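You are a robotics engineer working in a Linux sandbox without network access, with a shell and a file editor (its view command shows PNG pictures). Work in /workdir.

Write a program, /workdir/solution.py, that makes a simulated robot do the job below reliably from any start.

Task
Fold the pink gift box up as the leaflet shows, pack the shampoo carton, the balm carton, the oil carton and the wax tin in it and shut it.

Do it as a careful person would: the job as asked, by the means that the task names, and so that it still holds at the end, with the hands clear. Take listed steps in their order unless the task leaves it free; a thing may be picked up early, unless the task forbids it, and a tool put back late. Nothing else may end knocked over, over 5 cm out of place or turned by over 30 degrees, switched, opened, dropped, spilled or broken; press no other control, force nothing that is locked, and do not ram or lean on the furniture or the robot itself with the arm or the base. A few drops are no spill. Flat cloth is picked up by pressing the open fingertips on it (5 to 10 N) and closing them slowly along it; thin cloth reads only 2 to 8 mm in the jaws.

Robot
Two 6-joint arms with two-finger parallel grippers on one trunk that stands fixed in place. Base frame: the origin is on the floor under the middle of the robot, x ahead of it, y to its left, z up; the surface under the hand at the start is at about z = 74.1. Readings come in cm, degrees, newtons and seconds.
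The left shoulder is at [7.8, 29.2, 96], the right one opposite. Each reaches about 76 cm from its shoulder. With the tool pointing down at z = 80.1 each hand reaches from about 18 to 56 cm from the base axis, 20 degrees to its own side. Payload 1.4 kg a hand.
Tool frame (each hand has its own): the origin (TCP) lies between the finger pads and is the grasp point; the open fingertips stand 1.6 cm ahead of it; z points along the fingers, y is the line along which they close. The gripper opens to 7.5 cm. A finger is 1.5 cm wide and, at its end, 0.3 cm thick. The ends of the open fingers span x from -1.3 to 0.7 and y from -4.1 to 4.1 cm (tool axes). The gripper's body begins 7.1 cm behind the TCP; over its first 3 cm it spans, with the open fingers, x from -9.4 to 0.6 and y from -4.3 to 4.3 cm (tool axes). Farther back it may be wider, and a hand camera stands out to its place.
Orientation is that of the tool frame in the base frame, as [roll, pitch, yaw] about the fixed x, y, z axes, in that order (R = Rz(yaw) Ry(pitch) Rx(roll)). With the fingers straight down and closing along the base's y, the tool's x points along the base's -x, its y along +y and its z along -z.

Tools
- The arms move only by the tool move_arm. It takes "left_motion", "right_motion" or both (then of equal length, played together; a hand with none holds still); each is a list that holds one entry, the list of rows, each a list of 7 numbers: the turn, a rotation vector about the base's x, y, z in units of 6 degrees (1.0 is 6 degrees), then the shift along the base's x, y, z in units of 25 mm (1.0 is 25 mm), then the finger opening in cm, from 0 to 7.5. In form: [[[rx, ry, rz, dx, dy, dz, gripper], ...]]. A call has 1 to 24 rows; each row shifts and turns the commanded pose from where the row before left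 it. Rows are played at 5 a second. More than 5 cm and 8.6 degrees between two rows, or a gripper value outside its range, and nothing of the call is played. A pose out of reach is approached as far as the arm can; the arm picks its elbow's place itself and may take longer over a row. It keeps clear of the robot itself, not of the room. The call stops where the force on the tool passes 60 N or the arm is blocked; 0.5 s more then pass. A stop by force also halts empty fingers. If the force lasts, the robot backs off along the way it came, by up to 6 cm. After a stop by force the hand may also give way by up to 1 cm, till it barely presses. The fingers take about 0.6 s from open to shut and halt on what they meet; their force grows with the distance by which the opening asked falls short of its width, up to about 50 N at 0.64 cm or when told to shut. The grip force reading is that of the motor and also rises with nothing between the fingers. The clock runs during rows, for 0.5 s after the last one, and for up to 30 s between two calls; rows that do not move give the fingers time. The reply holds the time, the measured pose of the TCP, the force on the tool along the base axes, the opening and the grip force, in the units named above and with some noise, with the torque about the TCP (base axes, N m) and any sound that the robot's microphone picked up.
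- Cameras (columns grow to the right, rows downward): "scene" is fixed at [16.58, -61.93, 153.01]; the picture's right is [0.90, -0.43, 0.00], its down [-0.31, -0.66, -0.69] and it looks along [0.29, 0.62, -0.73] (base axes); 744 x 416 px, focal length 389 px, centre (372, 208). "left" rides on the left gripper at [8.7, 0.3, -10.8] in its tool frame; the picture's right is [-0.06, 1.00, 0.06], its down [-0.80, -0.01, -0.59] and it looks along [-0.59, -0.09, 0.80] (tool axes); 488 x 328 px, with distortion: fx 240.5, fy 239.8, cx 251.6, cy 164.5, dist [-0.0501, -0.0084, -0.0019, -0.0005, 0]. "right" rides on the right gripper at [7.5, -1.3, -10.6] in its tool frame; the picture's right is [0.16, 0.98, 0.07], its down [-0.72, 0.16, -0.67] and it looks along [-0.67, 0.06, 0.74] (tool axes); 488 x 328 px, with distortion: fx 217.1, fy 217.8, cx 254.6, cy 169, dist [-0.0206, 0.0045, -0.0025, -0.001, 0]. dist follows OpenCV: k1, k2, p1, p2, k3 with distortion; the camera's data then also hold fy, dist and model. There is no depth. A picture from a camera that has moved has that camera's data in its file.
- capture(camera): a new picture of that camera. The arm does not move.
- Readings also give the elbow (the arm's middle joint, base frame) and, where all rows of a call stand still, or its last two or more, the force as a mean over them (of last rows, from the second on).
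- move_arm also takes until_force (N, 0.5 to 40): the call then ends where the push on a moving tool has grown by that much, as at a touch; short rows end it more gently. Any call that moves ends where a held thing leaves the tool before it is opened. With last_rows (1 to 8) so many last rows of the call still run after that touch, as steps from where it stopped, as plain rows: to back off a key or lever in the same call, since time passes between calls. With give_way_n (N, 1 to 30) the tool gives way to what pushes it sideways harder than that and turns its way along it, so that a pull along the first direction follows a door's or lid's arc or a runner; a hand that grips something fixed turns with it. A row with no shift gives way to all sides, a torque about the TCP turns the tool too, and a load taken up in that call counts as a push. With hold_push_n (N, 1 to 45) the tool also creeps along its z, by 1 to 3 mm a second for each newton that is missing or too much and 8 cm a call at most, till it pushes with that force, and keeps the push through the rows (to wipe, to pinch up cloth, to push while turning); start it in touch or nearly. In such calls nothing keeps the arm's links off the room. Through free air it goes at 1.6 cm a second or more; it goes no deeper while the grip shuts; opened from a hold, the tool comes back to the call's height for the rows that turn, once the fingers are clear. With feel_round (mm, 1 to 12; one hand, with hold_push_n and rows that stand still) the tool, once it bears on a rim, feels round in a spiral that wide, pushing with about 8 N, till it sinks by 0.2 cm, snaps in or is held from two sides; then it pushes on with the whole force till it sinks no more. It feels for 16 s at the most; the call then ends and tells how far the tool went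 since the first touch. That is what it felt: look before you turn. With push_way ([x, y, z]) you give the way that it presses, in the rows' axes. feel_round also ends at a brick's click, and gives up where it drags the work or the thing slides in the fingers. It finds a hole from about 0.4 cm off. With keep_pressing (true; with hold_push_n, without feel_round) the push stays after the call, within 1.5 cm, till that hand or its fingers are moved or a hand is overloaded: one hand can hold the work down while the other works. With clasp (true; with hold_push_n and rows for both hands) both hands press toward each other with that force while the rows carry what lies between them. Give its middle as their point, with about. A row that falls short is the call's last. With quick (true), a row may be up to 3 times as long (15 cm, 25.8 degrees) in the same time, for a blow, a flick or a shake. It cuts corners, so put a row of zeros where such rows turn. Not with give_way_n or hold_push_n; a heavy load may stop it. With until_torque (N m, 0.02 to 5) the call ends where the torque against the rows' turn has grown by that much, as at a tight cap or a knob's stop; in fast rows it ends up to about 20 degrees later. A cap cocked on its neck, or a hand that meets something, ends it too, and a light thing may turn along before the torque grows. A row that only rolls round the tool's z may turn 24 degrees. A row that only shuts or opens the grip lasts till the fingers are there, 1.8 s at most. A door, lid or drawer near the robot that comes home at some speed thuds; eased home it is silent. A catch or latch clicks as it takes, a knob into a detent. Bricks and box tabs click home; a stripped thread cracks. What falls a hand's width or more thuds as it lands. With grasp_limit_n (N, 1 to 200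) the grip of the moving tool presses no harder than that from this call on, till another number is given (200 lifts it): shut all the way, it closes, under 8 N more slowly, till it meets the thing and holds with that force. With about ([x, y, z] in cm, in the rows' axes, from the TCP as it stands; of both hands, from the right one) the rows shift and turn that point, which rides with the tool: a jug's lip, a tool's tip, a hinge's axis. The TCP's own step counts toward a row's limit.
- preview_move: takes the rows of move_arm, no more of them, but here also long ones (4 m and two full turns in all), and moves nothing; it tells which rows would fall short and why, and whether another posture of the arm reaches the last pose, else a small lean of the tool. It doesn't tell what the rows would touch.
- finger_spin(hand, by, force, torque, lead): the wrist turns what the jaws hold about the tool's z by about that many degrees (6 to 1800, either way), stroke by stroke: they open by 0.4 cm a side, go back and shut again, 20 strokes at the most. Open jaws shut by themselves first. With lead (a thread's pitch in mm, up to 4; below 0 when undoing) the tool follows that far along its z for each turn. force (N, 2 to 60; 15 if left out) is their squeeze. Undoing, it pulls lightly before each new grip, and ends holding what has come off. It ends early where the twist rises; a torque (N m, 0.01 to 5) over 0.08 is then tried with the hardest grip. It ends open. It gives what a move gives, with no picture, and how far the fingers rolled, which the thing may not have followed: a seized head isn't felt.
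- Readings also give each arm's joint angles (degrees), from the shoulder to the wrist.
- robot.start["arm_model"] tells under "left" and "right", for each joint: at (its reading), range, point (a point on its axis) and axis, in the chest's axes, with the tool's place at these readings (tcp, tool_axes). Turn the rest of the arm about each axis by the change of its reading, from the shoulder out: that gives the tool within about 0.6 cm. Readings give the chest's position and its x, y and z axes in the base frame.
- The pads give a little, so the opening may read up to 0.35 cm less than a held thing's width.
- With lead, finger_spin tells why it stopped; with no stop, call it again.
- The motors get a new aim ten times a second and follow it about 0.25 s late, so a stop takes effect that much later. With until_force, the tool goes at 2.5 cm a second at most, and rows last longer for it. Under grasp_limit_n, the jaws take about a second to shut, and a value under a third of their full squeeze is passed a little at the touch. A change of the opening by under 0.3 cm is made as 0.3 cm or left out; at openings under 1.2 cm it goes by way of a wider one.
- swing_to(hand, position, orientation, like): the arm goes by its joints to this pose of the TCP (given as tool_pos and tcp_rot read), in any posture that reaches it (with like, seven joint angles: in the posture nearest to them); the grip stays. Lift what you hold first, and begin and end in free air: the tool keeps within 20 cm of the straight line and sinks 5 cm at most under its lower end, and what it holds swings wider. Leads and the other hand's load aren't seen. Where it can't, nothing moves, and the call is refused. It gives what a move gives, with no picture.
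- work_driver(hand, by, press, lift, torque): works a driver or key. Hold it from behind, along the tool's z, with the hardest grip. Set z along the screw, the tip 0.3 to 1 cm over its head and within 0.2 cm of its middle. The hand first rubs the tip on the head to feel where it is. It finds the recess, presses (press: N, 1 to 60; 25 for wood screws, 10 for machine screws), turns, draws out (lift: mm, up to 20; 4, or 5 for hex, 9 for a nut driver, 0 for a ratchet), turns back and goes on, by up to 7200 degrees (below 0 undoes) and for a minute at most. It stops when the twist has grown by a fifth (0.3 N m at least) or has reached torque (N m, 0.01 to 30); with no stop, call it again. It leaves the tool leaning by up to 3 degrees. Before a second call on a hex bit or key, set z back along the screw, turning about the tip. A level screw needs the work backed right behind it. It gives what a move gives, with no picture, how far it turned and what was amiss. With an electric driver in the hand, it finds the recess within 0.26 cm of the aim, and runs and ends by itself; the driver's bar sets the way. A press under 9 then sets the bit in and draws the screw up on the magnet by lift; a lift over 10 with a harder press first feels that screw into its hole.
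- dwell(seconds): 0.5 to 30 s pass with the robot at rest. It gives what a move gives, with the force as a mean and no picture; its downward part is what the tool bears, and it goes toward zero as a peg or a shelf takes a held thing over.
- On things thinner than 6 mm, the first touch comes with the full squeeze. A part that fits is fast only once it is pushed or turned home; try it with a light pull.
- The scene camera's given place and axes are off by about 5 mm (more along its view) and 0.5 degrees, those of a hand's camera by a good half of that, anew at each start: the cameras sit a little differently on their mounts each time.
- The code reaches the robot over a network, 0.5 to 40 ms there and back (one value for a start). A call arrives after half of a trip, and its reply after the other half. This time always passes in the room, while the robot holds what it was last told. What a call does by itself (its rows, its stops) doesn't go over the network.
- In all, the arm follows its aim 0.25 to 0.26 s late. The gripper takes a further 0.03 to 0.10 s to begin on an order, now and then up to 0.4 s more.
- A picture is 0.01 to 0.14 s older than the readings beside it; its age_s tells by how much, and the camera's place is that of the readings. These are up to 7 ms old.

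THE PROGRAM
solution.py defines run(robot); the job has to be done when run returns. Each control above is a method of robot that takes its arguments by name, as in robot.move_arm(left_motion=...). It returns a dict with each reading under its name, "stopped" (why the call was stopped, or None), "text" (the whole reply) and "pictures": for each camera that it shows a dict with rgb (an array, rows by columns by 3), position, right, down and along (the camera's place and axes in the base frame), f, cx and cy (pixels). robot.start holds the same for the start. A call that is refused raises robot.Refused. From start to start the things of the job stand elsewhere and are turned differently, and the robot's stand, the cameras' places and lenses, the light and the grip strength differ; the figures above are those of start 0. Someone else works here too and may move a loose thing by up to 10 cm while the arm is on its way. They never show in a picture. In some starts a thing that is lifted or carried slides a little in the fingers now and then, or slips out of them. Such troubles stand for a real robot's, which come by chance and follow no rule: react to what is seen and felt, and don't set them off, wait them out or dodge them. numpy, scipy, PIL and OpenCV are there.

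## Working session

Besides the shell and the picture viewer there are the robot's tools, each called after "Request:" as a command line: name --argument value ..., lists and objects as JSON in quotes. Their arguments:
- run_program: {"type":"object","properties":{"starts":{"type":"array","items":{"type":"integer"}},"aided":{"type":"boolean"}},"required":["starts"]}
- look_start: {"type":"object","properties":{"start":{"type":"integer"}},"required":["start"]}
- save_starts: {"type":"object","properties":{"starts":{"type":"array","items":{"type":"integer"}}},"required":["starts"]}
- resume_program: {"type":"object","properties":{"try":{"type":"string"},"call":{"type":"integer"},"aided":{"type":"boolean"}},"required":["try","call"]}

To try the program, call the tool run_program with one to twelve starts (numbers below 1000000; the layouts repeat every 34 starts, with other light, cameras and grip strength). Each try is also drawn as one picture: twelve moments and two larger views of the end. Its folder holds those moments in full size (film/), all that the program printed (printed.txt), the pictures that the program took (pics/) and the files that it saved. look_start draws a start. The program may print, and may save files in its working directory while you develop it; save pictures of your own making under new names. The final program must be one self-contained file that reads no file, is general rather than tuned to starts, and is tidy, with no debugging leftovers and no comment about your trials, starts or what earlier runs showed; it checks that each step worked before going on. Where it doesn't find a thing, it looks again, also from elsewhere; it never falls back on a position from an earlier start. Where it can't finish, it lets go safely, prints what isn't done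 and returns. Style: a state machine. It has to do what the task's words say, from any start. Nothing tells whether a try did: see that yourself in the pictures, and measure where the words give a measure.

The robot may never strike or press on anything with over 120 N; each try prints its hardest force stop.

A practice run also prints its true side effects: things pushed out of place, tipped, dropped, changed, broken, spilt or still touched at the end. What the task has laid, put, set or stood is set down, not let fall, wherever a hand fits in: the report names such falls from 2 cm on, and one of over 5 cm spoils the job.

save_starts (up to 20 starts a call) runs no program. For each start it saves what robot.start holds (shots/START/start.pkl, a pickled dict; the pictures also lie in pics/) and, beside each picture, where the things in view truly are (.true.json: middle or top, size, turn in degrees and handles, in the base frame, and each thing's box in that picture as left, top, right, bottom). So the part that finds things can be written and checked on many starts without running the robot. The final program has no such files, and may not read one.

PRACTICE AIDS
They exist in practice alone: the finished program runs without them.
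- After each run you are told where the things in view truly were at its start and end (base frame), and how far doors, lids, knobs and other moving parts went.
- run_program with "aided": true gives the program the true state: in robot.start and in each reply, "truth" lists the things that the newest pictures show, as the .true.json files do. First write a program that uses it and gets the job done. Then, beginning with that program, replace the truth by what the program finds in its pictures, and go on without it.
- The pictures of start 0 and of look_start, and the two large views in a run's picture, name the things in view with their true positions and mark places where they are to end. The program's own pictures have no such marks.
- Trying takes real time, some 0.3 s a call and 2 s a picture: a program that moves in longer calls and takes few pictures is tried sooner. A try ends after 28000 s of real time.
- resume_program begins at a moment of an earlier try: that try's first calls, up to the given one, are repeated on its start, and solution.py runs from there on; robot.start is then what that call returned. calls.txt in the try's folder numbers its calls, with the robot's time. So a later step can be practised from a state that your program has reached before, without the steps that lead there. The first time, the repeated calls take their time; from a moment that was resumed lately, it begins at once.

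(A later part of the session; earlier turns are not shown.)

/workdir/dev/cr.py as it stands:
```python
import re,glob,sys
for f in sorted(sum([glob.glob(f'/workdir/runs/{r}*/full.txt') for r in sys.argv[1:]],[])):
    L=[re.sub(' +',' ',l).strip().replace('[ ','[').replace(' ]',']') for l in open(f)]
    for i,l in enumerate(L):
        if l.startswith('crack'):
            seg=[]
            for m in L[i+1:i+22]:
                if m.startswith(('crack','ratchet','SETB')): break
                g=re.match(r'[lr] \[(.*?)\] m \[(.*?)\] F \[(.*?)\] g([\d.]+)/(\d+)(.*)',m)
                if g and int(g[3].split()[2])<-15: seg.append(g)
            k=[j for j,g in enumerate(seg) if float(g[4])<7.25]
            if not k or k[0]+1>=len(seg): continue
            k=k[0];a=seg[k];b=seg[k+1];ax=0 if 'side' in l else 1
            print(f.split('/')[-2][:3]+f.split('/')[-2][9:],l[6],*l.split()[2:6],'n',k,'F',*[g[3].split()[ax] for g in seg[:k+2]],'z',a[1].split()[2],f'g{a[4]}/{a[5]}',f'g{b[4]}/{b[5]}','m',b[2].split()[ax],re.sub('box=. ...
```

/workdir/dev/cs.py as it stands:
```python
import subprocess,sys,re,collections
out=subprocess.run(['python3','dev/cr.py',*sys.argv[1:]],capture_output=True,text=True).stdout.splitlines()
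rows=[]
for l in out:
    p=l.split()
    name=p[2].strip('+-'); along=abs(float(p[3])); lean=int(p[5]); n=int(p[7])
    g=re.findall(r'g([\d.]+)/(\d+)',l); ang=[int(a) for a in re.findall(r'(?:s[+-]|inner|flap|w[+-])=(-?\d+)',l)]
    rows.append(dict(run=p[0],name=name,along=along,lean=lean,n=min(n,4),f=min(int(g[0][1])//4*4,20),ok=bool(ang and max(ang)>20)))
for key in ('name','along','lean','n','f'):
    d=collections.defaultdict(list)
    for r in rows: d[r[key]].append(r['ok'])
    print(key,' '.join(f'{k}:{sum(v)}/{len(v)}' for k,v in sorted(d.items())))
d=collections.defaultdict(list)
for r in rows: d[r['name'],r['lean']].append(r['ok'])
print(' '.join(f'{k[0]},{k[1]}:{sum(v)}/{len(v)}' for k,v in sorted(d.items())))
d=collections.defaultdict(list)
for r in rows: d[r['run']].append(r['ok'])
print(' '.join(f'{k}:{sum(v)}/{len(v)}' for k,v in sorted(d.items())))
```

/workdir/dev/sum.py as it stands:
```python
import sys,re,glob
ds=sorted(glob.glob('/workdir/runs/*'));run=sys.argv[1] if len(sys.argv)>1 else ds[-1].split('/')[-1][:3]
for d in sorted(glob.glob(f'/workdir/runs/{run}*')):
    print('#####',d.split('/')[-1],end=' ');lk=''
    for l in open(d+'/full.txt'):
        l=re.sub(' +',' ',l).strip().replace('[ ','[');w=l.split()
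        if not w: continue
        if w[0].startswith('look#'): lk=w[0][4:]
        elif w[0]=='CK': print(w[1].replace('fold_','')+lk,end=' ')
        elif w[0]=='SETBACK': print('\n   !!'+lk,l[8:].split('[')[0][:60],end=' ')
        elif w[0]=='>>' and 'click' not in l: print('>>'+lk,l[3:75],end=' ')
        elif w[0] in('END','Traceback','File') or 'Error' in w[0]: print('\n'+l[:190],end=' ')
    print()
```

Request:
run_program --starts '[1,5,6,9,13,15,19,22]' --aided true

```text
start 1: the program ran to its end; ended at 628 s after 571 calls; force stops 0; side effects: care box is still touched; picture: runs/089_start1/film.png
truly, at the start (base frame, cm): pink gift box middle [50.0, -9.0, 74.9], turned -7.0 degrees; shampoo carton middle [46.9, -35.9, 75.9], turned 14.0 degrees; pink gift box inside top [50.0, -8.9, 75.1], turned -7.0 degrees; balm carton middle [45.9, -46.4, 76.0], turned 150.0 degrees; oil carton middle [56.2, 32.2, 75.9], turned -156.0 degrees; wax tin middle [35.9, 27.6, 76.0], turned -88.0 degrees; pink gift box left front ear middle [37.2, -18.3, 74.9], turned to -0.0 degrees (shut 90.0, open 0.0); pink gift box inner wall middle [48.0, -24.8, 74.9], turned to 0.0 degrees (shut 90.0, open 0.0); pink gift box wall top middle [48.3, -22.1, 74.9], turned to -0.0 degrees (shut 90.0, open 0.0); pink gift box left side middle [38.5, -7.6, 74.9], turned to 0.0 degrees (shut 90.0, open 0.0); pink gift box front wall middle [48.7, -19.5, 74.9], turned to -0.0 degrees (shut 90.0, open 0.0); pink gift box left back ear middle [39.9, 2.8, 74.9], turned to 0.0 degrees (shut 90.0, open 0.0); pink gift box left lid wing middle [42.1, 13.0, 74.9], turned to 0.0 degrees (shut 90.0, open 0.0); pink gift box right front ear middle [60.1, -21.1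, 74.9], turned to -0.0 degrees (shut 90.0, open 0.0); pink gift box back wall middle [51.3, 1.4, 74.9], turned to -0.0 degrees (shut 90.0, open 0.0); pink gift box lid middle [52.5, 11.3, 74.9], turned to 0.0 degrees (shut 90.0, open 0.0)
truly, at the end (base frame, cm): pink gift box middle [43.0, -8.2, 74.9], turned 7.0 degrees; shampoo carton middle [46.9, -35.9, 75.9], turned 14.0 degrees; pink gift box inside top [43.0, -8.1, 75.1], turned 7.0 degrees; balm carton middle [45.9, -46.4, 76.0], turned 150.0 degrees; oil carton middle [56.2, 32.2, 75.9], turned -156.0 degrees; wax tin middle [35.9, 27.6, 76.0], turned -88.0 degrees; pink gift box left side middle [31.6, -9.6, 75.1], turned to 3.0 degrees (shut 90.0, open 0.0); pink gift box left front ear middle [32.9, -20.3, 75.1], turned to 0.0 degrees (shut 90.0, open 0.0); pink gift box front wall middle [44.3, -18.7, 75.0], turned to 0.3 degrees (shut 90.0, open 0.0); pink gift box wall top middle [44.6, -21.4, 75.0], turned to -0.0 degrees (shut 90.0, open 0.0); pink gift box inner wall middle [44.9, -24.0, 75.0], turned to -0.0 degrees (shut 90.0, open 0.0); pink gift box back wall middle [41.8, 2.2, 74.9], turned to 0.0 degrees (shut 90.0, open 0.0); pink gift box right side middle [54.5, -6.9, 75.0], turned to 0.4 degrees (shut 90.0, open 0.0); pink gift box right front ear middle [55.7, -17.5, 75.0], turned to 0.1 degrees (shut 90.0, open 0.0); pink gift box left lid wing middle [30.1, 11.2, 75.0], turned to 0.0 degrees (shut 90.0, open 0.0); pink gift box lid flap middle [39.4, 21.6, 75.0], turned to 0.0 degrees (shut 90.0, open 0.0)
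truly, parts that move: pink gift box left front ear turns from 90 (shut) to 0 (open) degrees: -0 at the start, -0 to 0.1 on the way, 0 at the end; pink gift box inner wall turns from 90 (shut) to 0 (open) degrees: 0 at the start, 0 to 0 on the way, -0 at the end; pink gift box wall top turns from 90 (shut) to 0 (open) degrees: -0 at the start, -0 to -0 on the way, -0 at the end; pink gift box left side turns from 90 (shut) to 0 (open) degrees: 0 at the start, 0 to 17.1 on the way, 3 at the end; pink gift box front wall turns from 90 (shut) to 0 (open) degrees: -0 at the start, -0 to 0.4 on the way, 0.3 at the end; pink gift box left back ear turns from 90 (shut) to 0 (open) degrees: 0 at the start, 0 to 0.1 on the way, 0.1 at the end; pink gift box left lid wing turns from 90 (shut) to 0 (open) degrees: 0 at the start, 0 to 0 on the way, 0 at the end; pink gift box right front ear turns from 90 (shut) to 0 (open) degrees: -0 at the start, -0 to 0.1 on the way, 0.1 at the end

start 5: the program ran to its end; ended at 3032 s after 2712 calls; force stops 0; side effects: none; picture: runs/089_start5/film.png
truly, at the start (base frame, cm): pink gift box middle [40.0, -7.2, 74.2], turned -10.0 degrees; shampoo carton middle [45.3, -40.8, 75.1], turned 113.0 degrees; pink gift box inside top [40.0, -7.0, 74.4], turned -10.0 degrees; balm carton middle [60.4, 30.3, 75.1], turned -35.0 degrees; oil carton middle [32.7, -31.3, 75.3], turned -137.0 degrees; wax tin middle [35.8, 35.1, 75.1], turned -53.0 degrees; pink gift box wall top middle [37.6, -20.2, 74.2], turned to -0.0 degrees (shut 90.0, open 0.0); pink gift box inner wall middle [37.2, -22.8, 74.2], turned to 0.0 degrees (shut 90.0, open 0.0); pink gift box front wall middle [38.1, -17.6, 74.2], turned to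 -0.0 degrees (shut 90.0, open 0.0); pink gift box left front ear middle [26.8, -15.7, 74.2], turned to -0.0 degrees (shut 90.0, open 0.0); pink gift box left back ear middle [30.6, 5.2, 74.2], turned to 0.0 degrees (shut 90.0, open 0.0); pink gift box right front ear middle [49.4, -19.9, 74.2], turned to -0.0 degrees (shut 90.0, open 0.0); pink gift box left side middle [28.7, -5.1, 74.2], turned to 0.0 degrees (shut 90.0, open 0.0); pink gift box left lid wing middle [33.4, 15.2, 74.2], turned to 0.0 degrees (shut 90.0, open 0.0); pink gift box right side middle [51.3, -9.3, 74.2], turned to 0.0 degrees (shut 90.0, open 0.0); pink gift box back wall middle [41.9, 3.1, 74.2], turned to -0.0 degrees (shut 90.0, open 0.0)
truly, at the end (base frame, cm): pink gift box middle [37.5, -12.3, 74.2], turned -6.0 degrees; shampoo carton middle [45.3, -40.8, 75.1], turned 113.0 degrees; pink gift box inside top [37.5, -12.2, 74.4], turned -6.0 degrees; balm carton middle [60.4, 30.3, 75.1], turned -35.0 degrees; oil carton middle [32.7, -31.3, 75.3], turned -137.0 degrees; wax tin middle [35.8, 35.1, 75.1], turned -53.0 degrees; pink gift box wall top middle [36.6, -20.1, 79.0], turned to 84.7 degrees (shut 90.0, open 0.0); pink gift box front wall middle [36.5, -20.5, 76.6], turned to 89.4 degrees (shut 90.0, open 0.0); pink gift box inner wall middle [36.6, -19.8, 76.7], turned to 94.4 degrees (shut 90.0, open 0.0); pink gift box lid flap middle [40.7, 16.3, 77.9], turned to 60.9 degrees (shut 90.0, open 0.0); pink gift box left side middle [28.3, -11.3, 76.6], turned to 89.5 degrees (shut 90.0, open 0.0); pink gift box right side middle [46.6, -13.4, 76.6], turned to 88.9 degrees (shut 90.0, open 0.0); pink gift box left lid wing middle [29.3, 9.5, 75.3], turned to 0.2 degrees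 (shut 90.0, open 0.0); pink gift box lid middle [39.8, 8.0, 75.2], turned to 5.1 degrees (shut 90.0, open 0.0); pink gift box left back ear middle [31.9, -3.8, 76.6], turned to 89.6 degrees (shut 90.0, open 0.0); pink gift box right back ear middle [44.8, -5.4, 76.6], turned to 92.4 degrees (shut 90.0, open 0.0)
truly, parts that move: pink gift box wall top turns from 90 (shut) to 0 (open) degrees: -0 at the start, -0 to 97.2 on the way, 84.7 at the end; pink gift box inner wall turns from 90 (shut) to 0 (open) degrees: 0 at the start, 0 to 109.7 on the way, 94.4 at the end; pink gift box front wall turns from 90 (shut) to 0 (open) degrees: -0 at the start, -0.1 to 90.7 on the way, 89.4 at the end; pink gift box left front ear turns from 90 (shut) to 0 (open) degrees: -0 at the start, -45.7 to 172 on the way, 89.6 at the end; pink gift box left back ear turns from 90 (shut) to 0 (open) degrees: 0 at the start, -46.1 to 172 on the way, 89.6 at the end; pink gift box right front ear turns from 90 (shut) to 0 (open) degrees: -0 at the start, -33.8 to 172 on the way, 89.9 at the end; pink gift box left side turns from 90 (shut) to 0 (open) degrees: 0 at the start, 0 to 153.6 on the way, 89.5 at the end; pink gift box left lid wing turns from 90 (shut) to 0 (open) degrees: 0 at the start, 0 to 0.2 on the way, 0.2 at the end

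start 6: the program ran to its end; ended at 3084 s after 2666 calls; force stops 0; side effects: care box is still touched; picture: runs/089_start6/film.png
truly, at the start (base frame, cm): pink gift box middle [50.7, 5.0, 74.1], turned 0.0 degrees; shampoo carton middle [42.9, 43.4, 75.0], turned 44.0 degrees; pink gift box inside top [50.7, 5.2, 74.3], turned 0.0 degrees; balm carton middle [38.0, -36.3, 75.1], turned -124.0 degrees; oil carton middle [59.1, -35.0, 75.1], turned 164.0 degrees; wax tin middle [32.5, -5.3, 75.1], turned -33.0 degrees; pink gift box left back ear middle [39.2, 15.5, 74.1], turned to 0.0 degrees (shut 90.0, open 0.0); pink gift box left side middle [39.2, 5.0, 74.1], turned to 0.0 degrees (shut 90.0, open 0.0); pink gift box left lid wing middle [40.2, 25.8, 74.1], turned to 0.0 degrees (shut 90.0, open 0.0); pink gift box back wall middle [50.7, 15.6, 74.1], turned to -0.0 degrees (shut 90.0, open 0.0); pink gift box left front ear middle [39.2, -5.7, 74.1], turned to -0.0 degrees (shut 90.0, open 0.0); pink gift box lid middle [50.7, 25.6, 74.1], turned to 0.0 degrees (shut 90.0, open 0.0); pink gift box inner wall middle [50.7, -10.8, 74.1], turned to 0.0 degrees (shut 90.0, open 0.0); pink gift box front wall middle [50.7, -5.5, 74.1], turned to -0.0 degrees (shut 90.0, open 0.0); pink gift box wall top middle [50.7, -8.2, 74.1], turned to -0.0 degrees (shut 90.0, open 0.0); pink gift box lid flap middle [50.6, 35.1, 74.1], turned to 0.0 degrees (shut 90.0, open 0.0)
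truly, at the end (base frame, cm): pink gift box middle [41.7, -1.3, 74.1], turned -3.0 degrees; shampoo carton middle [42.9, 43.4, 75.0], turned 44.0 degrees; pink gift box inside top [41.7, -1.1, 74.3], turned -3.0 degrees; balm carton middle [38.0, -36.3, 75.1], turned -124.0 degrees; pink gift box inner wall middle [41.3, -8.7, 76.6], turned to 97.4 degrees (shut 90.0, open 0.0); pink gift box right lid wing middle [53.4, 18.9, 74.9], turned to 0.1 degrees (shut 90.0, open 0.0); pink gift box front wall middle [41.2, -9.4, 76.5], turned to 89.4 degrees (shut 90.0, open 0.0); pink gift box wall top middle [41.2, -9.1, 78.9], turned to 81.6 degrees (shut 90.0, open 0.0); pink gift box left side middle [32.5, -0.8, 76.5], turned to 88.8 degrees (shut 90.0, open 0.0); pink gift box right side middle [50.9, -1.8, 76.5], turned to 88.8 degrees (shut 90.0, open 0.0); pink gift box lid middle [42.9, 19.2, 74.8], turned to 3.4 degrees (shut 90.0, open 0.0); pink gift box lid flap middle [43.4, 27.9, 77.0], turned to 50.8 degrees (shut 90.0, open 0.0); pink gift box left back ear middle [35.6, 6.8, 76.5], turned to 92.1 degrees (shut 90.0, open 0.0); pink gift box right back ear middle [48.7, 6.0, 76.5], turned to 92.3 degrees (shut 90.0, open 0.0); pink gift box back wall middle [42.3, 9.2, 74.2], turned to 1.2 degrees (shut 90.0, open 0.0); pink gift box left lid wing middle [32.4, 20.1, 74.8], turned to 0.1 degrees (shut 90.0, open 0.0)
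truly, parts that move: pink gift box left back ear turns from 90 (shut) to 0 (open) degrees: 0 at the start, -10.7 to 172 on the way, 92.1 at the end; pink gift box left side turns from 90 (shut) to 0 (open) degrees: 0 at the start, 0 to 139.9 on the way, 88.8 at the end; pink gift box left lid wing turns from 90 (shut) to 0 (open) degrees: 0 at the start, 0 to 0.1 on the way, 0.1 at the end; pink gift box back wall turns from 90 (shut) to 0 (open) degrees: -0 at the start, -1.2 to 90.6 on the way, 1.2 at the end; pink gift box left front ear turns from 90 (shut) to 0 (open) degrees: -0 at the start, -10.8 to 172 on the way, 89.6 at the end; pink gift box lid turns from 90 (shut) to 0 (open) degrees: 0 at the start, -0.3 to 30 on the way, 3.4 at the end; pink gift box inner wall turns from 90 (shut) to 0 (open) degrees: 0 at the start, -0.5 to 108.5 on the way, 97.4 at the end; pink gift box front wall turns from 90 (shut) to 0 (open) degrees: -0 at the start, -0.1 to 91.2 on the way, 89.4 at the end

start 9: the program ran to its end; ended at 3605 s after 3154 calls; force stops 0; side effects: none; picture: runs/089_start9/film.png
truly, at the start (base frame, cm): pink gift box middle [49.7, -18.2, 73.7], turned 14.0 degrees; shampoo carton middle [53.4, -48.6, 74.6], turned -161.0 degrees; pink gift box inside top [49.7, -18.0, 73.9], turned 14.0 degrees; balm carton middle [37.5, -41.7, 74.7], turned 120.0 degrees; oil carton middle [52.2, 34.4, 74.7], turned -68.0 degrees; wax tin middle [42.3, 24.9, 74.6], turned -5.0 degrees; pink gift box left lid wing middle [34.5, -0.6, 73.7], turned to 0.0 degrees (shut 90.0, open 0.0); pink gift box left side middle [38.6, -21.0, 73.7], turned to 0.0 degrees (shut 90.0, open 0.0); pink gift box lid flap middle [42.4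, 11.0, 73.7], turned to 0.0 degrees (shut 90.0, open 0.0); pink gift box left back ear middle [36.0, -10.9, 73.7], turned to 0.0 degrees (shut 90.0, open 0.0); pink gift box left front ear middle [41.2, -31.4, 73.7], turned to -0.0 degrees (shut 90.0, open 0.0); pink gift box lid middle [44.7, 1.7, 73.7], turned to 0.0 degrees (shut 90.0, open 0.0); pink gift box front wall middle [52.3, -28.4, 73.7], turned to -0.0 degrees (shut 90.0, open 0.0); pink gift box back wall middle [47.2, -8.0, 73.7], turned to -0.0 degrees (shut 90.0, open 0.0); pink gift box wall top middle [52.9, -31.0, 73.7], turned to -0.0 degrees (shut 90.0, open 0.0); pink gift box inner wall middle [53.6, -33.6, 73.7], turned to 0.0 degrees (shut 90.0, open 0.0)
truly, at the end (base frame, cm): pink gift box wall top middle [45.0, -23.6, 78.5], turned to 81.0 degrees (shut 90.0, open 0.0); pink gift box left side middle [33.8, -19.2, 76.1], turned to 90.5 degrees (shut 90.0, open 0.0); pink gift box left lid wing middle [34.1, -18.7, 76.6], turned to 90.5 degrees (shut 90.0, open 0.0); pink gift box front wall middle [45.1, -23.9, 76.1], turned to 89.5 degrees (shut 90.0, open 0.0); pink gift box lid flap middle [44.7, -22.9, 76.5], turned to 85.7 degrees (shut 90.0, open 0.0); pink gift box inner wall middle [44.9, -23.3, 76.2], turned to 99.3 degrees (shut 90.0, open 0.0); pink gift box lid middle [42.2, -15.5, 78.4], turned to 92.7 degrees (shut 90.0, open 0.0); dryer nozzle middle [16.7, 54.3, 77.3], turned -20.0 degrees; pink gift box back wall middle [39.7, -8.4, 76.1], turned to 87.3 degrees (shut 90.0, open 0.0); pink gift box right side middle [51.1, -13.2, 76.1], turned to 89.2 degrees (shut 90.0, open 0.0); parts rest middle [9.8, 56.9, 75.0], turned -21.0 degrees
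truly, parts that move: pink gift box left lid wing turns from 90 (shut) to 0 (open) degrees: 0 at the start, 0 to 169.9 on the way, 90.5 at the end; pink gift box left side turns from 90 (shut) to 0 (open) degrees: 0 at the start, 0 to 161.9 on the way, 90.5 at the end; pink gift box lid flap turns from 90 (shut) to 0 (open) degrees: 0 at the start, 0 to 100.7 on the way, 85.7 at the end; pink gift box left back ear turns from 90 (shut) to 0 (open) degrees: 0 at the start, -76.4 to 172 on the way, 92.6 at the end; pink gift box left front ear turns from 90 (shut) to 0 (open) degrees: -0 at the start, -76 to 172 on the way, 89.6 at the end; pink gift box lid turns from 90 (shut) to 0 (open) degrees: 0 at the start, -0.1 to 92.7 on the way, 92.7 at the end; pink gift box front wall turns from 90 (shut) to 0 (open) degrees: -0 at the start, -0.1 to 90.6 on the way, 89.5 at the end; pink gift box back wall turns from 90 (shut) to 0 (open) degrees: -0 at the start, -0.9 to 90.7 on the way, 87.3 at the end

start 13: the program ran to its end; ended at 1708 s after 1341 calls; force stops 0; side effects: none; picture: runs/089_start13/film.png
truly, at the start (base frame, cm): pink gift box middle [43.0, -1.1, 74.2], turned 48.0 degrees; shampoo carton middle [44.0, 30.6, 75.2], turned 113.0 degrees; pink gift box inside top [42.9, -1.0, 74.4], turned 48.0 degrees; balm carton middle [39.3, -40.8, 75.1], turned 122.0 degrees; oil carton middle [51.8, -31.6, 75.1], turned -39.0 degrees; wax tin middle [63.0, 37.8, 75.2], turned 100.0 degrees; pink gift box left side middle [35.3, -9.6, 74.2], turned to 0.0 degrees (shut 90.0, open 0.0); pink gift box left back ear middle [27.6, -2.6, 74.2], turned to 0.0 degrees (shut 90.0, open 0.0); pink gift box left front ear middle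 [43.3, -16.8, 74.2], turned to -0.0 degrees (shut 90.0, open 0.0); pink gift box back wall middle [35.2, 6.0, 74.2], turned to -0.0 degrees (shut 90.0, open 0.0); pink gift box front wall middle [50.9, -8.1, 74.2], turned to -0.0 degrees (shut 90.0, open 0.0); pink gift box left lid wing middle [20.5, 5.1, 74.2], turned to 0.0 degrees (shut 90.0, open 0.0); pink gift box wall top middle [52.8, -9.9, 74.2], turned to -0.0 degrees (shut 90.0, open 0.0); pink gift box inner wall middle [54.8, -11.7, 74.2], turned to -0.0 degrees (shut 90.0, open 0.0); pink gift box lid middle [27.8, 12.7, 74.2], turned to -0.0 degrees (shut 90.0, open 0.0); pink gift box right side middle [50.8, 7.5, 74.2], turned to 0.0 degrees (shut 90.0, open 0.0)
truly, at the end (base frame, cm): pink gift box middle [38.4, -8.8, 74.2], turned -9.0 degrees; pink gift box wall top middle [37.2, -16.6, 79.0], turned to 79.7 degrees (shut 90.0, open 0.0); pink gift box front wall middle [37.1, -16.9, 76.6], turned to 89.5 degrees (shut 90.0, open 0.0); pink gift box inner wall middle [37.2, -16.2, 76.7], turned to 99.3 degrees (shut 90.0, open 0.0); pink gift box lid flap middle [37.3, -15.8, 77.0], turned to 86.9 degrees (shut 90.0, open 0.0); pink gift box lid middle [38.5, -8.1, 78.9], turned to 92.7 degrees (shut 90.0, open 0.0); pink gift box left lid wing middle [29.9, -7.1, 77.1], turned to 92.6 degrees (shut 90.0, open 0.0); pink gift box left side middle [29.3, -7.4, 76.6], turned to 89.2 degrees (shut 90.0, open 0.0); pink gift box right side middle [47.5, -10.2, 76.6], turned to 89.2 degrees (shut 90.0, open 0.0); pink gift box left back ear middle [33.1, -0.1, 76.6], turned to 89.6 degrees (shut 90.0, open 0.0); pink gift box back wall middle [39.6, -0.6, 76.6], turned to 87.3 degrees (shut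 90.0, open 0.0); dryer nozzle middle [7.1, 63.3, 78.0], turned -1.0 degrees
truly, parts that move: pink gift box left side turns from 90 (shut) to 0 (open) degrees: 0 at the start, 0 to 152.6 on the way, 89.2 at the end; pink gift box left back ear turns from 90 (shut) to 0 (open) degrees: 0 at the start, -42.2 to 172 on the way, 89.6 at the end; pink gift box left front ear turns from 90 (shut) to 0 (open) degrees: -0 at the start, -41.8 to 172 on the way, 89.6 at the end; pink gift box back wall turns from 90 (shut) to 0 (open) degrees: -0 at the start, -0.9 to 91 on the way, 87.3 at the end; pink gift box front wall turns from 90 (shut) to 0 (open) degrees: -0 at the start, -0.1 to 90.6 on the way, 89.5 at the end; pink gift box left lid wing turns from 90 (shut) to 0 (open) degrees: 0 at the start, 0 to 172 on the way, 92.6 at the end; pink gift box wall top turns from 90 (shut) to 0 (open) degrees: -0 at the start, -0.2 to 103.2 on the way, 79.7 at the end; pink gift box inner wall turns from 90 (shut) to 0 (open) degrees: -0 at the start, -0 to 104.9 on the way, 99.3 at the end

start 15: the program ran to its end; ended at 3415 s after 3357 calls; force stops 0; side effects: none; picture: runs/089_start15/film.png
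truly, at the start (base frame, cm): pink gift box middle [43.2, 0.6, 73.3], turned 1.0 degrees; shampoo carton middle [47.1, 37.3, 74.3], turned 18.0 degrees; pink gift box inside top [43.2, 0.7, 73.5], turned 1.0 degrees; balm carton middle [61.7, -30.0, 74.3], turned 77.0 degrees; oil carton middle [29.0, -41.9, 74.3], turned 81.0 degrees; wax tin middle [27.2, 32.5, 74.3], turned -140.0 degrees; pink gift box left lid wing middle [32.3, 21.2, 73.3], turned to 0.0 degrees (shut 90.0, open 0.0); pink gift box lid middle [42.9, 21.1, 73.3], turned to 0.0 degrees (shut 90.0, open 0.0); pink gift box left back ear middle [31.5, 10.8, 73.3], turned to 0.0 degrees (shut 90.0, open 0.0); pink gift box back wall middle [43.0, 11.1, 73.3], turned to -0.0 degrees (shut 90.0, open 0.0); pink gift box left front ear middle [31.9, -10.4, 73.3], turned to -0.0 degrees (shut 90.0, open 0.0); pink gift box lid flap middle [42.7, 30.6, 73.3], turned to 0.0 degrees (shut 90.0, open 0.0); pink gift box wall top middle [43.5, -12.6, 73.3], turned to -0.0 degrees (shut 90.0, open 0.0); pink gift box inner wall middle [43.5, -15.3, 73.3], turned to 0.0 degrees (shut 90.0, open 0.0); pink gift box front wall middle [43.4, -10.0, 73.3], turned to -0.0 degrees (shut 90.0, open 0.0); pink gift box left side middle [31.7, 0.4, 73.3], turned to 0.0 degrees (shut 90.0, open 0.0)
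truly, at the end (base frame, cm): pink gift box middle [39.0, 0.0, 73.3], turned -4.0 degrees; shampoo carton middle [47.1, 37.3, 74.3], turned 18.0 degrees; pink gift box inside top [39.0, 0.2, 73.5], turned -4.0 degrees; balm carton middle [61.7, -30.0, 74.3], turned 77.0 degrees; oil carton middle [29.0, -41.9, 74.3], turned 81.0 degrees; wax tin middle [27.2, 32.5, 74.3], turned -140.0 degrees; pink gift box right front ear middle [49.7, -11.5, 73.3], turned to 0.0 degrees (shut 90.0, open 0.0); pink gift box right side middle [50.4, -0.8, 73.3], turned to 0.1 degrees (shut 90.0, open 0.0); pink gift box front wall middle [38.2, -10.5, 73.3], turned to 0.0 degrees (shut 90.0, open 0.0); pink gift box wall top middle [38.0, -13.2, 73.3], turned to -0.0 degrees (shut 90.0, open 0.0); pink gift box inner wall middle [37.9, -15.8, 73.3], turned to -0.0 degrees (shut 90.0, open 0.0); pink gift box right back ear middle [51.1, 9.6, 73.3], turned to -0.0 degrees (shut 90.0, open 0.0); pink gift box back wall middle [39.7, 10.5, 73.3], turned to 0.0 degrees (shut 90.0, open 0.0); pink gift box lid flap middle [41.0, 30.0, 73.3], turned to 0.0 degrees (shut 90.0, open 0.0); pink gift box left side middle [29.8, 0.6, 75.7], turned to 88.3 degrees (shut 90.0, open 0.0); pink gift box left front ear middle [27.2, -9.3, 75.6], turned to -39.8 degrees (shut 90.0, open 0.0)
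truly, parts that move: pink gift box left lid wing turns from 90 (shut) to 0 (open) degrees: 0 at the start, 0 to 0 on the way, 0 at the end; pink gift box lid turns from 90 (shut) to 0 (open) degrees: 0 at the start, 0 to 0.1 on the way, 0 at the end; pink gift box left back ear turns from 90 (shut) to 0 (open) degrees: 0 at the start, -77.7 to 0 on the way, -40.2 at the end; pink gift box back wall turns from 90 (shut) to 0 (open) degrees: -0 at the start, -0.2 to -0 on the way, 0 at the end; pink gift box left front ear turns from 90 (shut) to 0 (open) degrees: -0 at the start, -77.3 to -0 on the way, -39.8 at the end; pink gift box lid flap turns from 90 (shut) to 0 (open) degrees: 0 at the start, 0 to 0 on the way, 0 at the end; pink gift box wall top turns from 90 (shut) to 0 (open) degrees: -0 at the start, -0 to -0 on the way, -0 at the end; pink gift box inner wall turns from 90 (shut) to 0 (open) degrees: 0 at the start, 0 to 0 on the way, -0 at the end

start 19: the program ran to its end; ended at 1802 s after 1396 calls; force stops 0; side effects: none; picture: runs/089_start19/film.png
truly, at the start (base frame, cm): pink gift box middle [43.0, 1.0, 74.4], turned -37.0 degrees; shampoo carton middle [45.0, -36.3, 75.4], turned 166.0 degrees; pink gift box inside top [43.1, 1.1, 74.6], turned -37.0 degrees; balm carton middle [32.2, -47.1, 75.4], turned -175.0 degrees; oil carton middle [36.0, 44.5, 75.5], turned -77.0 degrees; wax tin middle [39.8, 29.9, 75.3], turned 157.0 degrees; pink gift box inner wall middle [33.4, -11.6, 74.4], turned to 0.0 degrees (shut 90.0, open 0.0); pink gift box wall top middle [35.0, -9.5, 74.4], turned to -0.0 degrees (shut 90.0, open 0.0); pink gift box right front ear middle [45.6, -14.6, 74.4], turned to -0.0 degrees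 (shut 90.0, open 0.0); pink gift box front wall middle [36.6, -7.4, 74.4], turned to -0.0 degrees (shut 90.0, open 0.0); pink gift box left side middle [33.9, 8.0, 74.4], turned to 0.0 degrees (shut 90.0, open 0.0); pink gift box left back ear middle [40.3, 16.3, 74.4], turned to 0.0 degrees (shut 90.0, open 0.0); pink gift box left front ear middle [27.4, -0.6, 74.4], turned to -0.0 degrees (shut 90.0, open 0.0); pink gift box right side middle [52.2, -6.0, 74.4], turned to 0.0 degrees (shut 90.0, open 0.0); pink gift box back wall middle [49.4, 9.3, 74.4], turned to -0.0 degrees (shut 90.0, open 0.0); pink gift box left lid wing middle [47.3, 23.9, 74.4], turned to 0.0 degrees (shut 90.0, open 0.0)
truly, at the end (base frame, cm): pink gift box middle [39.6, -17.2, 74.4], turned 8.0 degrees; pink gift box inside top [39.6, -17.0, 74.6], turned 8.0 degrees; pink gift box wall top middle [40.7, -24.9, 79.2], turned to 81.9 degrees (shut 90.0, open 0.0); pink gift box front wall middle [40.7, -25.3, 76.8], turned to 89.4 degrees (shut 90.0, open 0.0); pink gift box inner wall middle [40.6, -24.6, 76.9], turned to 97.2 degrees (shut 90.0, open 0.0); pink gift box lid flap middle [40.6, -24.1, 77.1], turned to 86.6 degrees (shut 90.0, open 0.0); pink gift box left side middle [30.5, -18.4, 76.8], turned to 89.6 degrees (shut 90.0, open 0.0); pink gift box left lid wing middle [31.1, -17.9, 77.3], turned to 93.0 degrees (shut 90.0, open 0.0); pink gift box lid middle [39.5, -16.5, 79.1], turned to 93.1 degrees (shut 90.0, open 0.0); pink gift box right side middle [48.7, -15.9, 76.8], turned to 89.6 degrees (shut 90.0, open 0.0); pink gift box back wall middle [38.5, -9.0, 76.8], turned to 87.4 degrees (shut 90.0, open 0.0); dryer nozzle middle [4.8, 64.3, 78.0], turned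 38.0 degrees; leaflet middle [69.7, -16.8, 87.5], turned -95.0 degrees; front grille middle [-2.2, 58.9, 77.4], turned -64.0 degrees; parts rest middle [-1.0, 59.8, 75.7], turned 38.0 degrees
truly, parts that move: pink gift box inner wall turns from 90 (shut) to 0 (open) degrees: 0 at the start, 0 to 110.5 on the way, 97.2 at the end; pink gift box wall top turns from 90 (shut) to 0 (open) degrees: -0 at the start, -0.2 to 97.8 on the way, 81.9 at the end; pink gift box right front ear turns from 90 (shut) to 0 (open) degrees: -0 at the start, -26.6 to 172 on the way, 89.6 at the end; pink gift box front wall turns from 90 (shut) to 0 (open) degrees: -0 at the start, -0.1 to 90.6 on the way, 89.4 at the end; pink gift box left side turns from 90 (shut) to 0 (open) degrees: 0 at the start, 0 to 149 on the way, 89.6 at the end; pink gift box left back ear turns from 90 (shut) to 0 (open) degrees: 0 at the start, -28.3 to 172 on the way, 89.5 at the end; pink gift box left front ear turns from 90 (shut) to 0 (open) degrees: -0 at the start, -28.1 to 172 on the way, 89.6 at the end; pink gift box right side turns from 90 (shut) to 0 (open) degrees: 0 at the start, 0 to 148.3 on the way, 89.6 at the end

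start 22: the program ran to its end; ended at 1880 s after 1409 calls; force stops 0; side effects: none; picture: runs/089_start22/film.png
truly, at the start (base frame, cm): pink gift box middle [44.0, 9.3, 73.6], turned 171.0 degrees; shampoo carton middle [48.3, 35.1, 74.5], turned -117.0 degrees; pink gift box inside top [44.0, 9.2, 73.8], turned 171.0 degrees; balm carton middle [55.4, -33.6, 74.6], turned -74.0 degrees; oil carton middle [41.0, -29.2, 74.5], turned -90.0 degrees; wax tin middle [35.9, 39.0, 74.6], turned 158.0 degrees; pink gift box right lid wing middle [30.4, -9.7, 73.6], turned to 0.0 degrees (shut 90.0, open 0.0); pink gift box right back ear middle [31.0, 0.7, 73.6], turned to 0.0 degrees (shut 90.0, open 0.0); pink gift box right front ear middle [34.2, 21.7, 73.6], turned to -0.0 degrees (shut 90.0, open 0.0); pink gift box right side middle [32.6, 11.1, 73.6], turned to -0.0 degrees (shut 90.0, open 0.0); pink gift box lid middle [40.9, -11.0, 73.6], turned to -0.0 degrees (shut 90.0, open 0.0); pink gift box back wall middle [42.4, -1.1, 73.6], turned to -0.0 degrees (shut 90.0, open 0.0); pink gift box lid flap middle [39.4, -20.4, 73.6], turned to 0.0 degrees (shut 90.0, open 0.0); pink gift box front wall middle [45.6, 19.7, 73.6], turned to -0.0 degrees (shut 90.0, open 0.0); pink gift box wall top middle [46.0, 22.4, 73.6], turned to -0.0 degrees (shut 90.0, open 0.0); pink gift box inner wall middle [46.4, 25.0, 73.6], turned to -0.0 degrees (shut 90.0, open 0.0)
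truly, at the end (base frame, cm): pink gift box middle [42.5, 8.0, 73.6], turned -176.0 degrees; shampoo carton middle [39.9, 3.1, 74.8], turned -177.0 degrees; pink gift box inside top [42.5, 7.8, 73.8], turned -176.0 degrees; balm carton middle [46.7, 7.8, 74.9], turned 96.0 degrees; oil carton middle [36.6, 9.6, 74.8], turned 94.0 degrees; wax tin middle [41.3, 10.1, 74.9], turned 79.0 degrees; pink gift box wall top middle [41.9, 15.8, 78.3], turned to 87.8 degrees (shut 90.0, open 0.0); pink gift box inner wall middle [41.9, 15.5, 76.0], turned to 91.3 degrees (shut 90.0, open 0.0); pink gift box front wall middle [41.9, 16.2, 76.0], turned to 89.4 degrees (shut 90.0, open 0.0); pink gift box lid flap middle [43.0, 0.6, 92.8], turned to 70.9 degrees (shut 90.0, open 0.0); pink gift box right lid wing middle [34.7, -1.0, 84.9], turned to 98.7 degrees (shut 90.0, open 0.0); pink gift box lid middle [43.2, -2.2, 84.9], turned to 46.5 degrees (shut 90.0, open 0.0); pink gift box right side middle [33.4, 7.3, 76.0], turned to 90.0 degrees (shut 90.0, open 0.0); pink gift box left side middle [51.6, 8.7, 76.0], turned to 90.0 degrees (shut 90.0, open 0.0); pink gift box left lid wing middle [51.7, 0.2, 84.9], turned to 92.7 degrees (shut 90.0, open 0.0); pink gift box right back ear middle [36.6, -0.2, 76.0], turned to 91.8 degrees (shut 90.0, open 0.0)
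truly, parts that move: pink gift box right lid wing turns from 90 (shut) to 0 (open) degrees: 0 at the start, 0 to 172 on the way, 98.7 at the end; pink gift box right back ear turns from 90 (shut) to 0 (open) degrees: 0 at the start, -31.2 to 172 on the way, 91.8 at the end; pink gift box right front ear turns from 90 (shut) to 0 (open) degrees: -0 at the start, -30.7 to 172 on the way, 89.6 at the end; pink gift box right side turns from 90 (shut) to 0 (open) degrees: -0 at the start, -0 to 149.4 on the way, 90 at the end; pink gift box lid turns from 90 (shut) to 0 (open) degrees: -0 at the start, -0.3 to 79.7 on the way, 46.5 at the end; pink gift box back wall turns from 90 (shut) to 0 (open) degrees: -0 at the start, -0.5 to 90.7 on the way, 50.4 at the end; pink gift box lid flap turns from 90 (shut) to 0 (open) degrees: 0 at the start, 0 to 127 on the way, 70.9 at the end; pink gift box front wall turns from 90 (shut) to 0 (open) degrees: -0 at the start, -0.1 to 90.8 on the way, 89.4 at the end
```

```bash
cd /workdir && python3 dev/sum.py 089 && python3 dev/cs.py 089_start1 089_start5 089_start6 089_start9 089_start15 089_start13 089_start19 089_start22 | cut -c1-600
```

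```text
##### 089_start1 survey#1 
   !!#8 the box has crept away crease  
   !!#20 the box has crept away crease  
   !!#28 the box has crept away crease  
   !!#36 the box has crept away crease  
   !!#44 the box has crept away crease  
   !!#52 the box has crept away crease  
   !!#60 the box has crept away crease  >>#67 right hand out of reach, approached as far as the arm can: row 4 (row 4: 
   !!#67 the right arm fell short play  
END call 571 t=628 s-=3 box=43.0,-8.2,7,t0 
##### 089_start13 survey#1 sides#17 ears#43 >>#48 stopped in row 4 (right hand): the held thing left the tool; the command front#49 raise_back#57 
   !!#88 the wing does not stay up crease  >>#99 stopped in row 2 (left hand): the arm was blocked (hand on something out 
   !!#99 the left arm was stopped play  tucks#107 pack#123 shut#133 clear_up#134 
END call 1341 t=1708 s-=89 be-=90 fe-=90 back=87 front=90 w-=93 rim=80 inner=99 lid=93 s+=89 w+=93 flap=87 be+=90 fe+=90 box=38.4,-8.8,-9,t0 
##### 089_start15 survey#1 
   !!#40 the side does not stay up crease  
   !!#73 the side does not stay up crease  
   !!#106 the side does not stay up crease  
   !!#139 the side does not stay up crease  
   !!#172 the side does not stay up crease  
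   !!#205 the side does not stay up crease  
   !!#238 the side does not stay up crease  
   !!#271 the side does not stay up crease  
END call 3357 t=3415 be-=-40 fe-=-40 s-=88 box=39.0,0.0,-4,t0 
##### 089_start19 survey#1 sides#19 ears#44 front#53 raise_back#60 
   !!#94 the wing does not stay up crease  tucks#108 pack#126 shut#137 clear_up#138 
END call 1396 t=1802 inner=97 rim=82 fe+=90 front=89 s-=90 be-=90 fe-=90 s+=90 back=87 w-=93 lid=93 be+=92 flap=87 w+=96 box=39.6,-17.2,8,t0 
##### 089_start22 survey#1 >>#13 stopped in row 3 (left hand): the arm was blocked (hand on something out 
   !!#13 the left arm was stopped play  >>#18 stopped in row 2 (left hand): the arm was blocked (hand on something out 
   !!#18 the left arm was stopped play  sides#34 ears#56 
   !!#61 the front wall did not come up fold_front  >>#69 stopped in row 4 (left hand): the held thing left the tool; the commande >>#69 stopped in row 3 (left hand): the held thing left the tool; the commande front#70 raise_back#79 tucks#105 
   !!#115 the fingers do not pass the oil carton pick  pack#126 
   !!#136 the lid does not stay shut shut  >>#142 right hand out of reach, approached as far as the arm can: row 6 (row 6: >>#142 right hand out of reach, approached as far as the arm can: row 1 (row 1: 
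   !!#142 the right arm fell short play  >>#142 left hand out of reach, approached as far as the arm can: row 1 (row 1:  
   !!#142 the left arm fell short play  >>#145 right hand out of reach, approached as far as the arm can: row 2 (row 2: 
   !!#145 the right arm fell short play  
END call 1409 t=1880 w+=99 be+=92 fe+=90 s+=90 lid=46 back=50 flap=71 front=89 rim=88 inner=91 s-=90 be-=94 fe-=90 w-=93 box=42.5,8.0,-176,t0 
##### 089_start5 survey#1 sides#18 ears#42 >>#47 stopped in row 4 (right hand): the held thing left the tool; the command >>#47 stopped in row 3 (right hand): the held thing left the tool; the command front#48 >>#55 the right forearm leant on something, up to 5 N >>#56 the right forearm leant on something, up to 4 N 
   !!#58 the back wall did not come up raise_back  >>#62 the left forearm leant on something, up to 4 N raise_back#67 
   !!#101 the wing does not stay up crease  
   !!#134 the wing does not stay up crease  
   !!#167 the wing does not stay up crease  
   !!#200 the wing does not stay up crease  
   !!#233 the wing does not stay up crease  
END call 2712 t=3032 rim=85 inner=94 front=89 fe-=90 be-=90 fe+=90 s-=90 s+=89 back=1 lid=5 flap=61 w+=1 be+=92 box=37.5,-12.3,-6,t0 
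##### 089_start6 survey#1 
   !!#30 the side does not stay up crease  >>#47 stopped in row 17 (left hand): the held thing left the tool; the command 
   !!#81 the side does not stay up crease  
   !!#113 the side does not stay up crease  >>#129 stopped in row 14 (left hand): the held thing left the tool; the command 
   !!#130 the box has crept away crease  
   !!#136 the box has crept away crease  sides#139 ears#171 
   !!#177 the front wall did not come up curl_front  
   !!#185 the front wall did not roll over seat_front  front#193 raise_back#200 
   !!#232 the wing does not stay up crease  
END call 2666 t=3084 be-=92 s-=89 back=1 fe-=90 lid=3 inner=97 front=89 rim=82 flap=51 s+=89 fe+=90 be+=92 box=41.7,-1.3,-3,t0 
##### 089_start9 survey#1 
   !!#40 the side does not stay up crease  
   !!#81 the side does not stay up crease  
   !!#113 the side does not stay up crease  
   !!#145 the side does not stay up crease  
   !!#177 the side does not stay up crease  sides#199 ears#223 >>#228 stopped in row 4 (right hand): the held thing left the tool; the command >>#228 left hand out of reach, approached as far as the arm can: row 6 (row 6:  
   !!#228 the left arm fell short play  >>#228 left hand out of reach, approached as far as the arm can: row 1 (row 1:  
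   !!#228 the left arm fell short play  >>#228 right hand out of reach, approached as far as the arm can: row 1 (row 1: >>#228 left hand out of reach, approached as far as the arm can: row 2 (row 2:  front#231 raise_back#238 tucks#255 pack#273 shut#283 clear_up#284 
END call 3154 t=3604 w-=90 s-=90 flap=86 be-=93 fe-=90 lid=93 front=90 back=87 rim=81 inner=99 w+=90 be+=89 s+=89 fe+=90 box=42.4,-16.2,19,t0 
name flap:0/11 rim:0/10 side:0/378 wing:0/149
along 0.0:0/74 1.5:0/10 2.0:0/148 3.0:0/22 6.0:0/294
lean -12:0/28 -3:0/59 4:0/162 12:0/284 19:0/12 26:0/3
n 0:0/1 1:0/544 3:0/2 4:0/1
f 0:0/380 4:0/108 8:0/43 12:0/15 20:0/2
flap,4:0/9 flap,12:0/2 rim,4:0/1 rim,12:0/9 side,-12:0/28 side,-3:0/15 side,4:0/53 side,12:0/267 side,19:0/12 side,26:0/3 wing,-3:0/44 wing,4:0/99 wing,12:0/6
0891:0/11 08913:0/36 08915:0/226 08919:0/38 08922:0/13 0895:0/77 0896:0/66 0899:0/81
```

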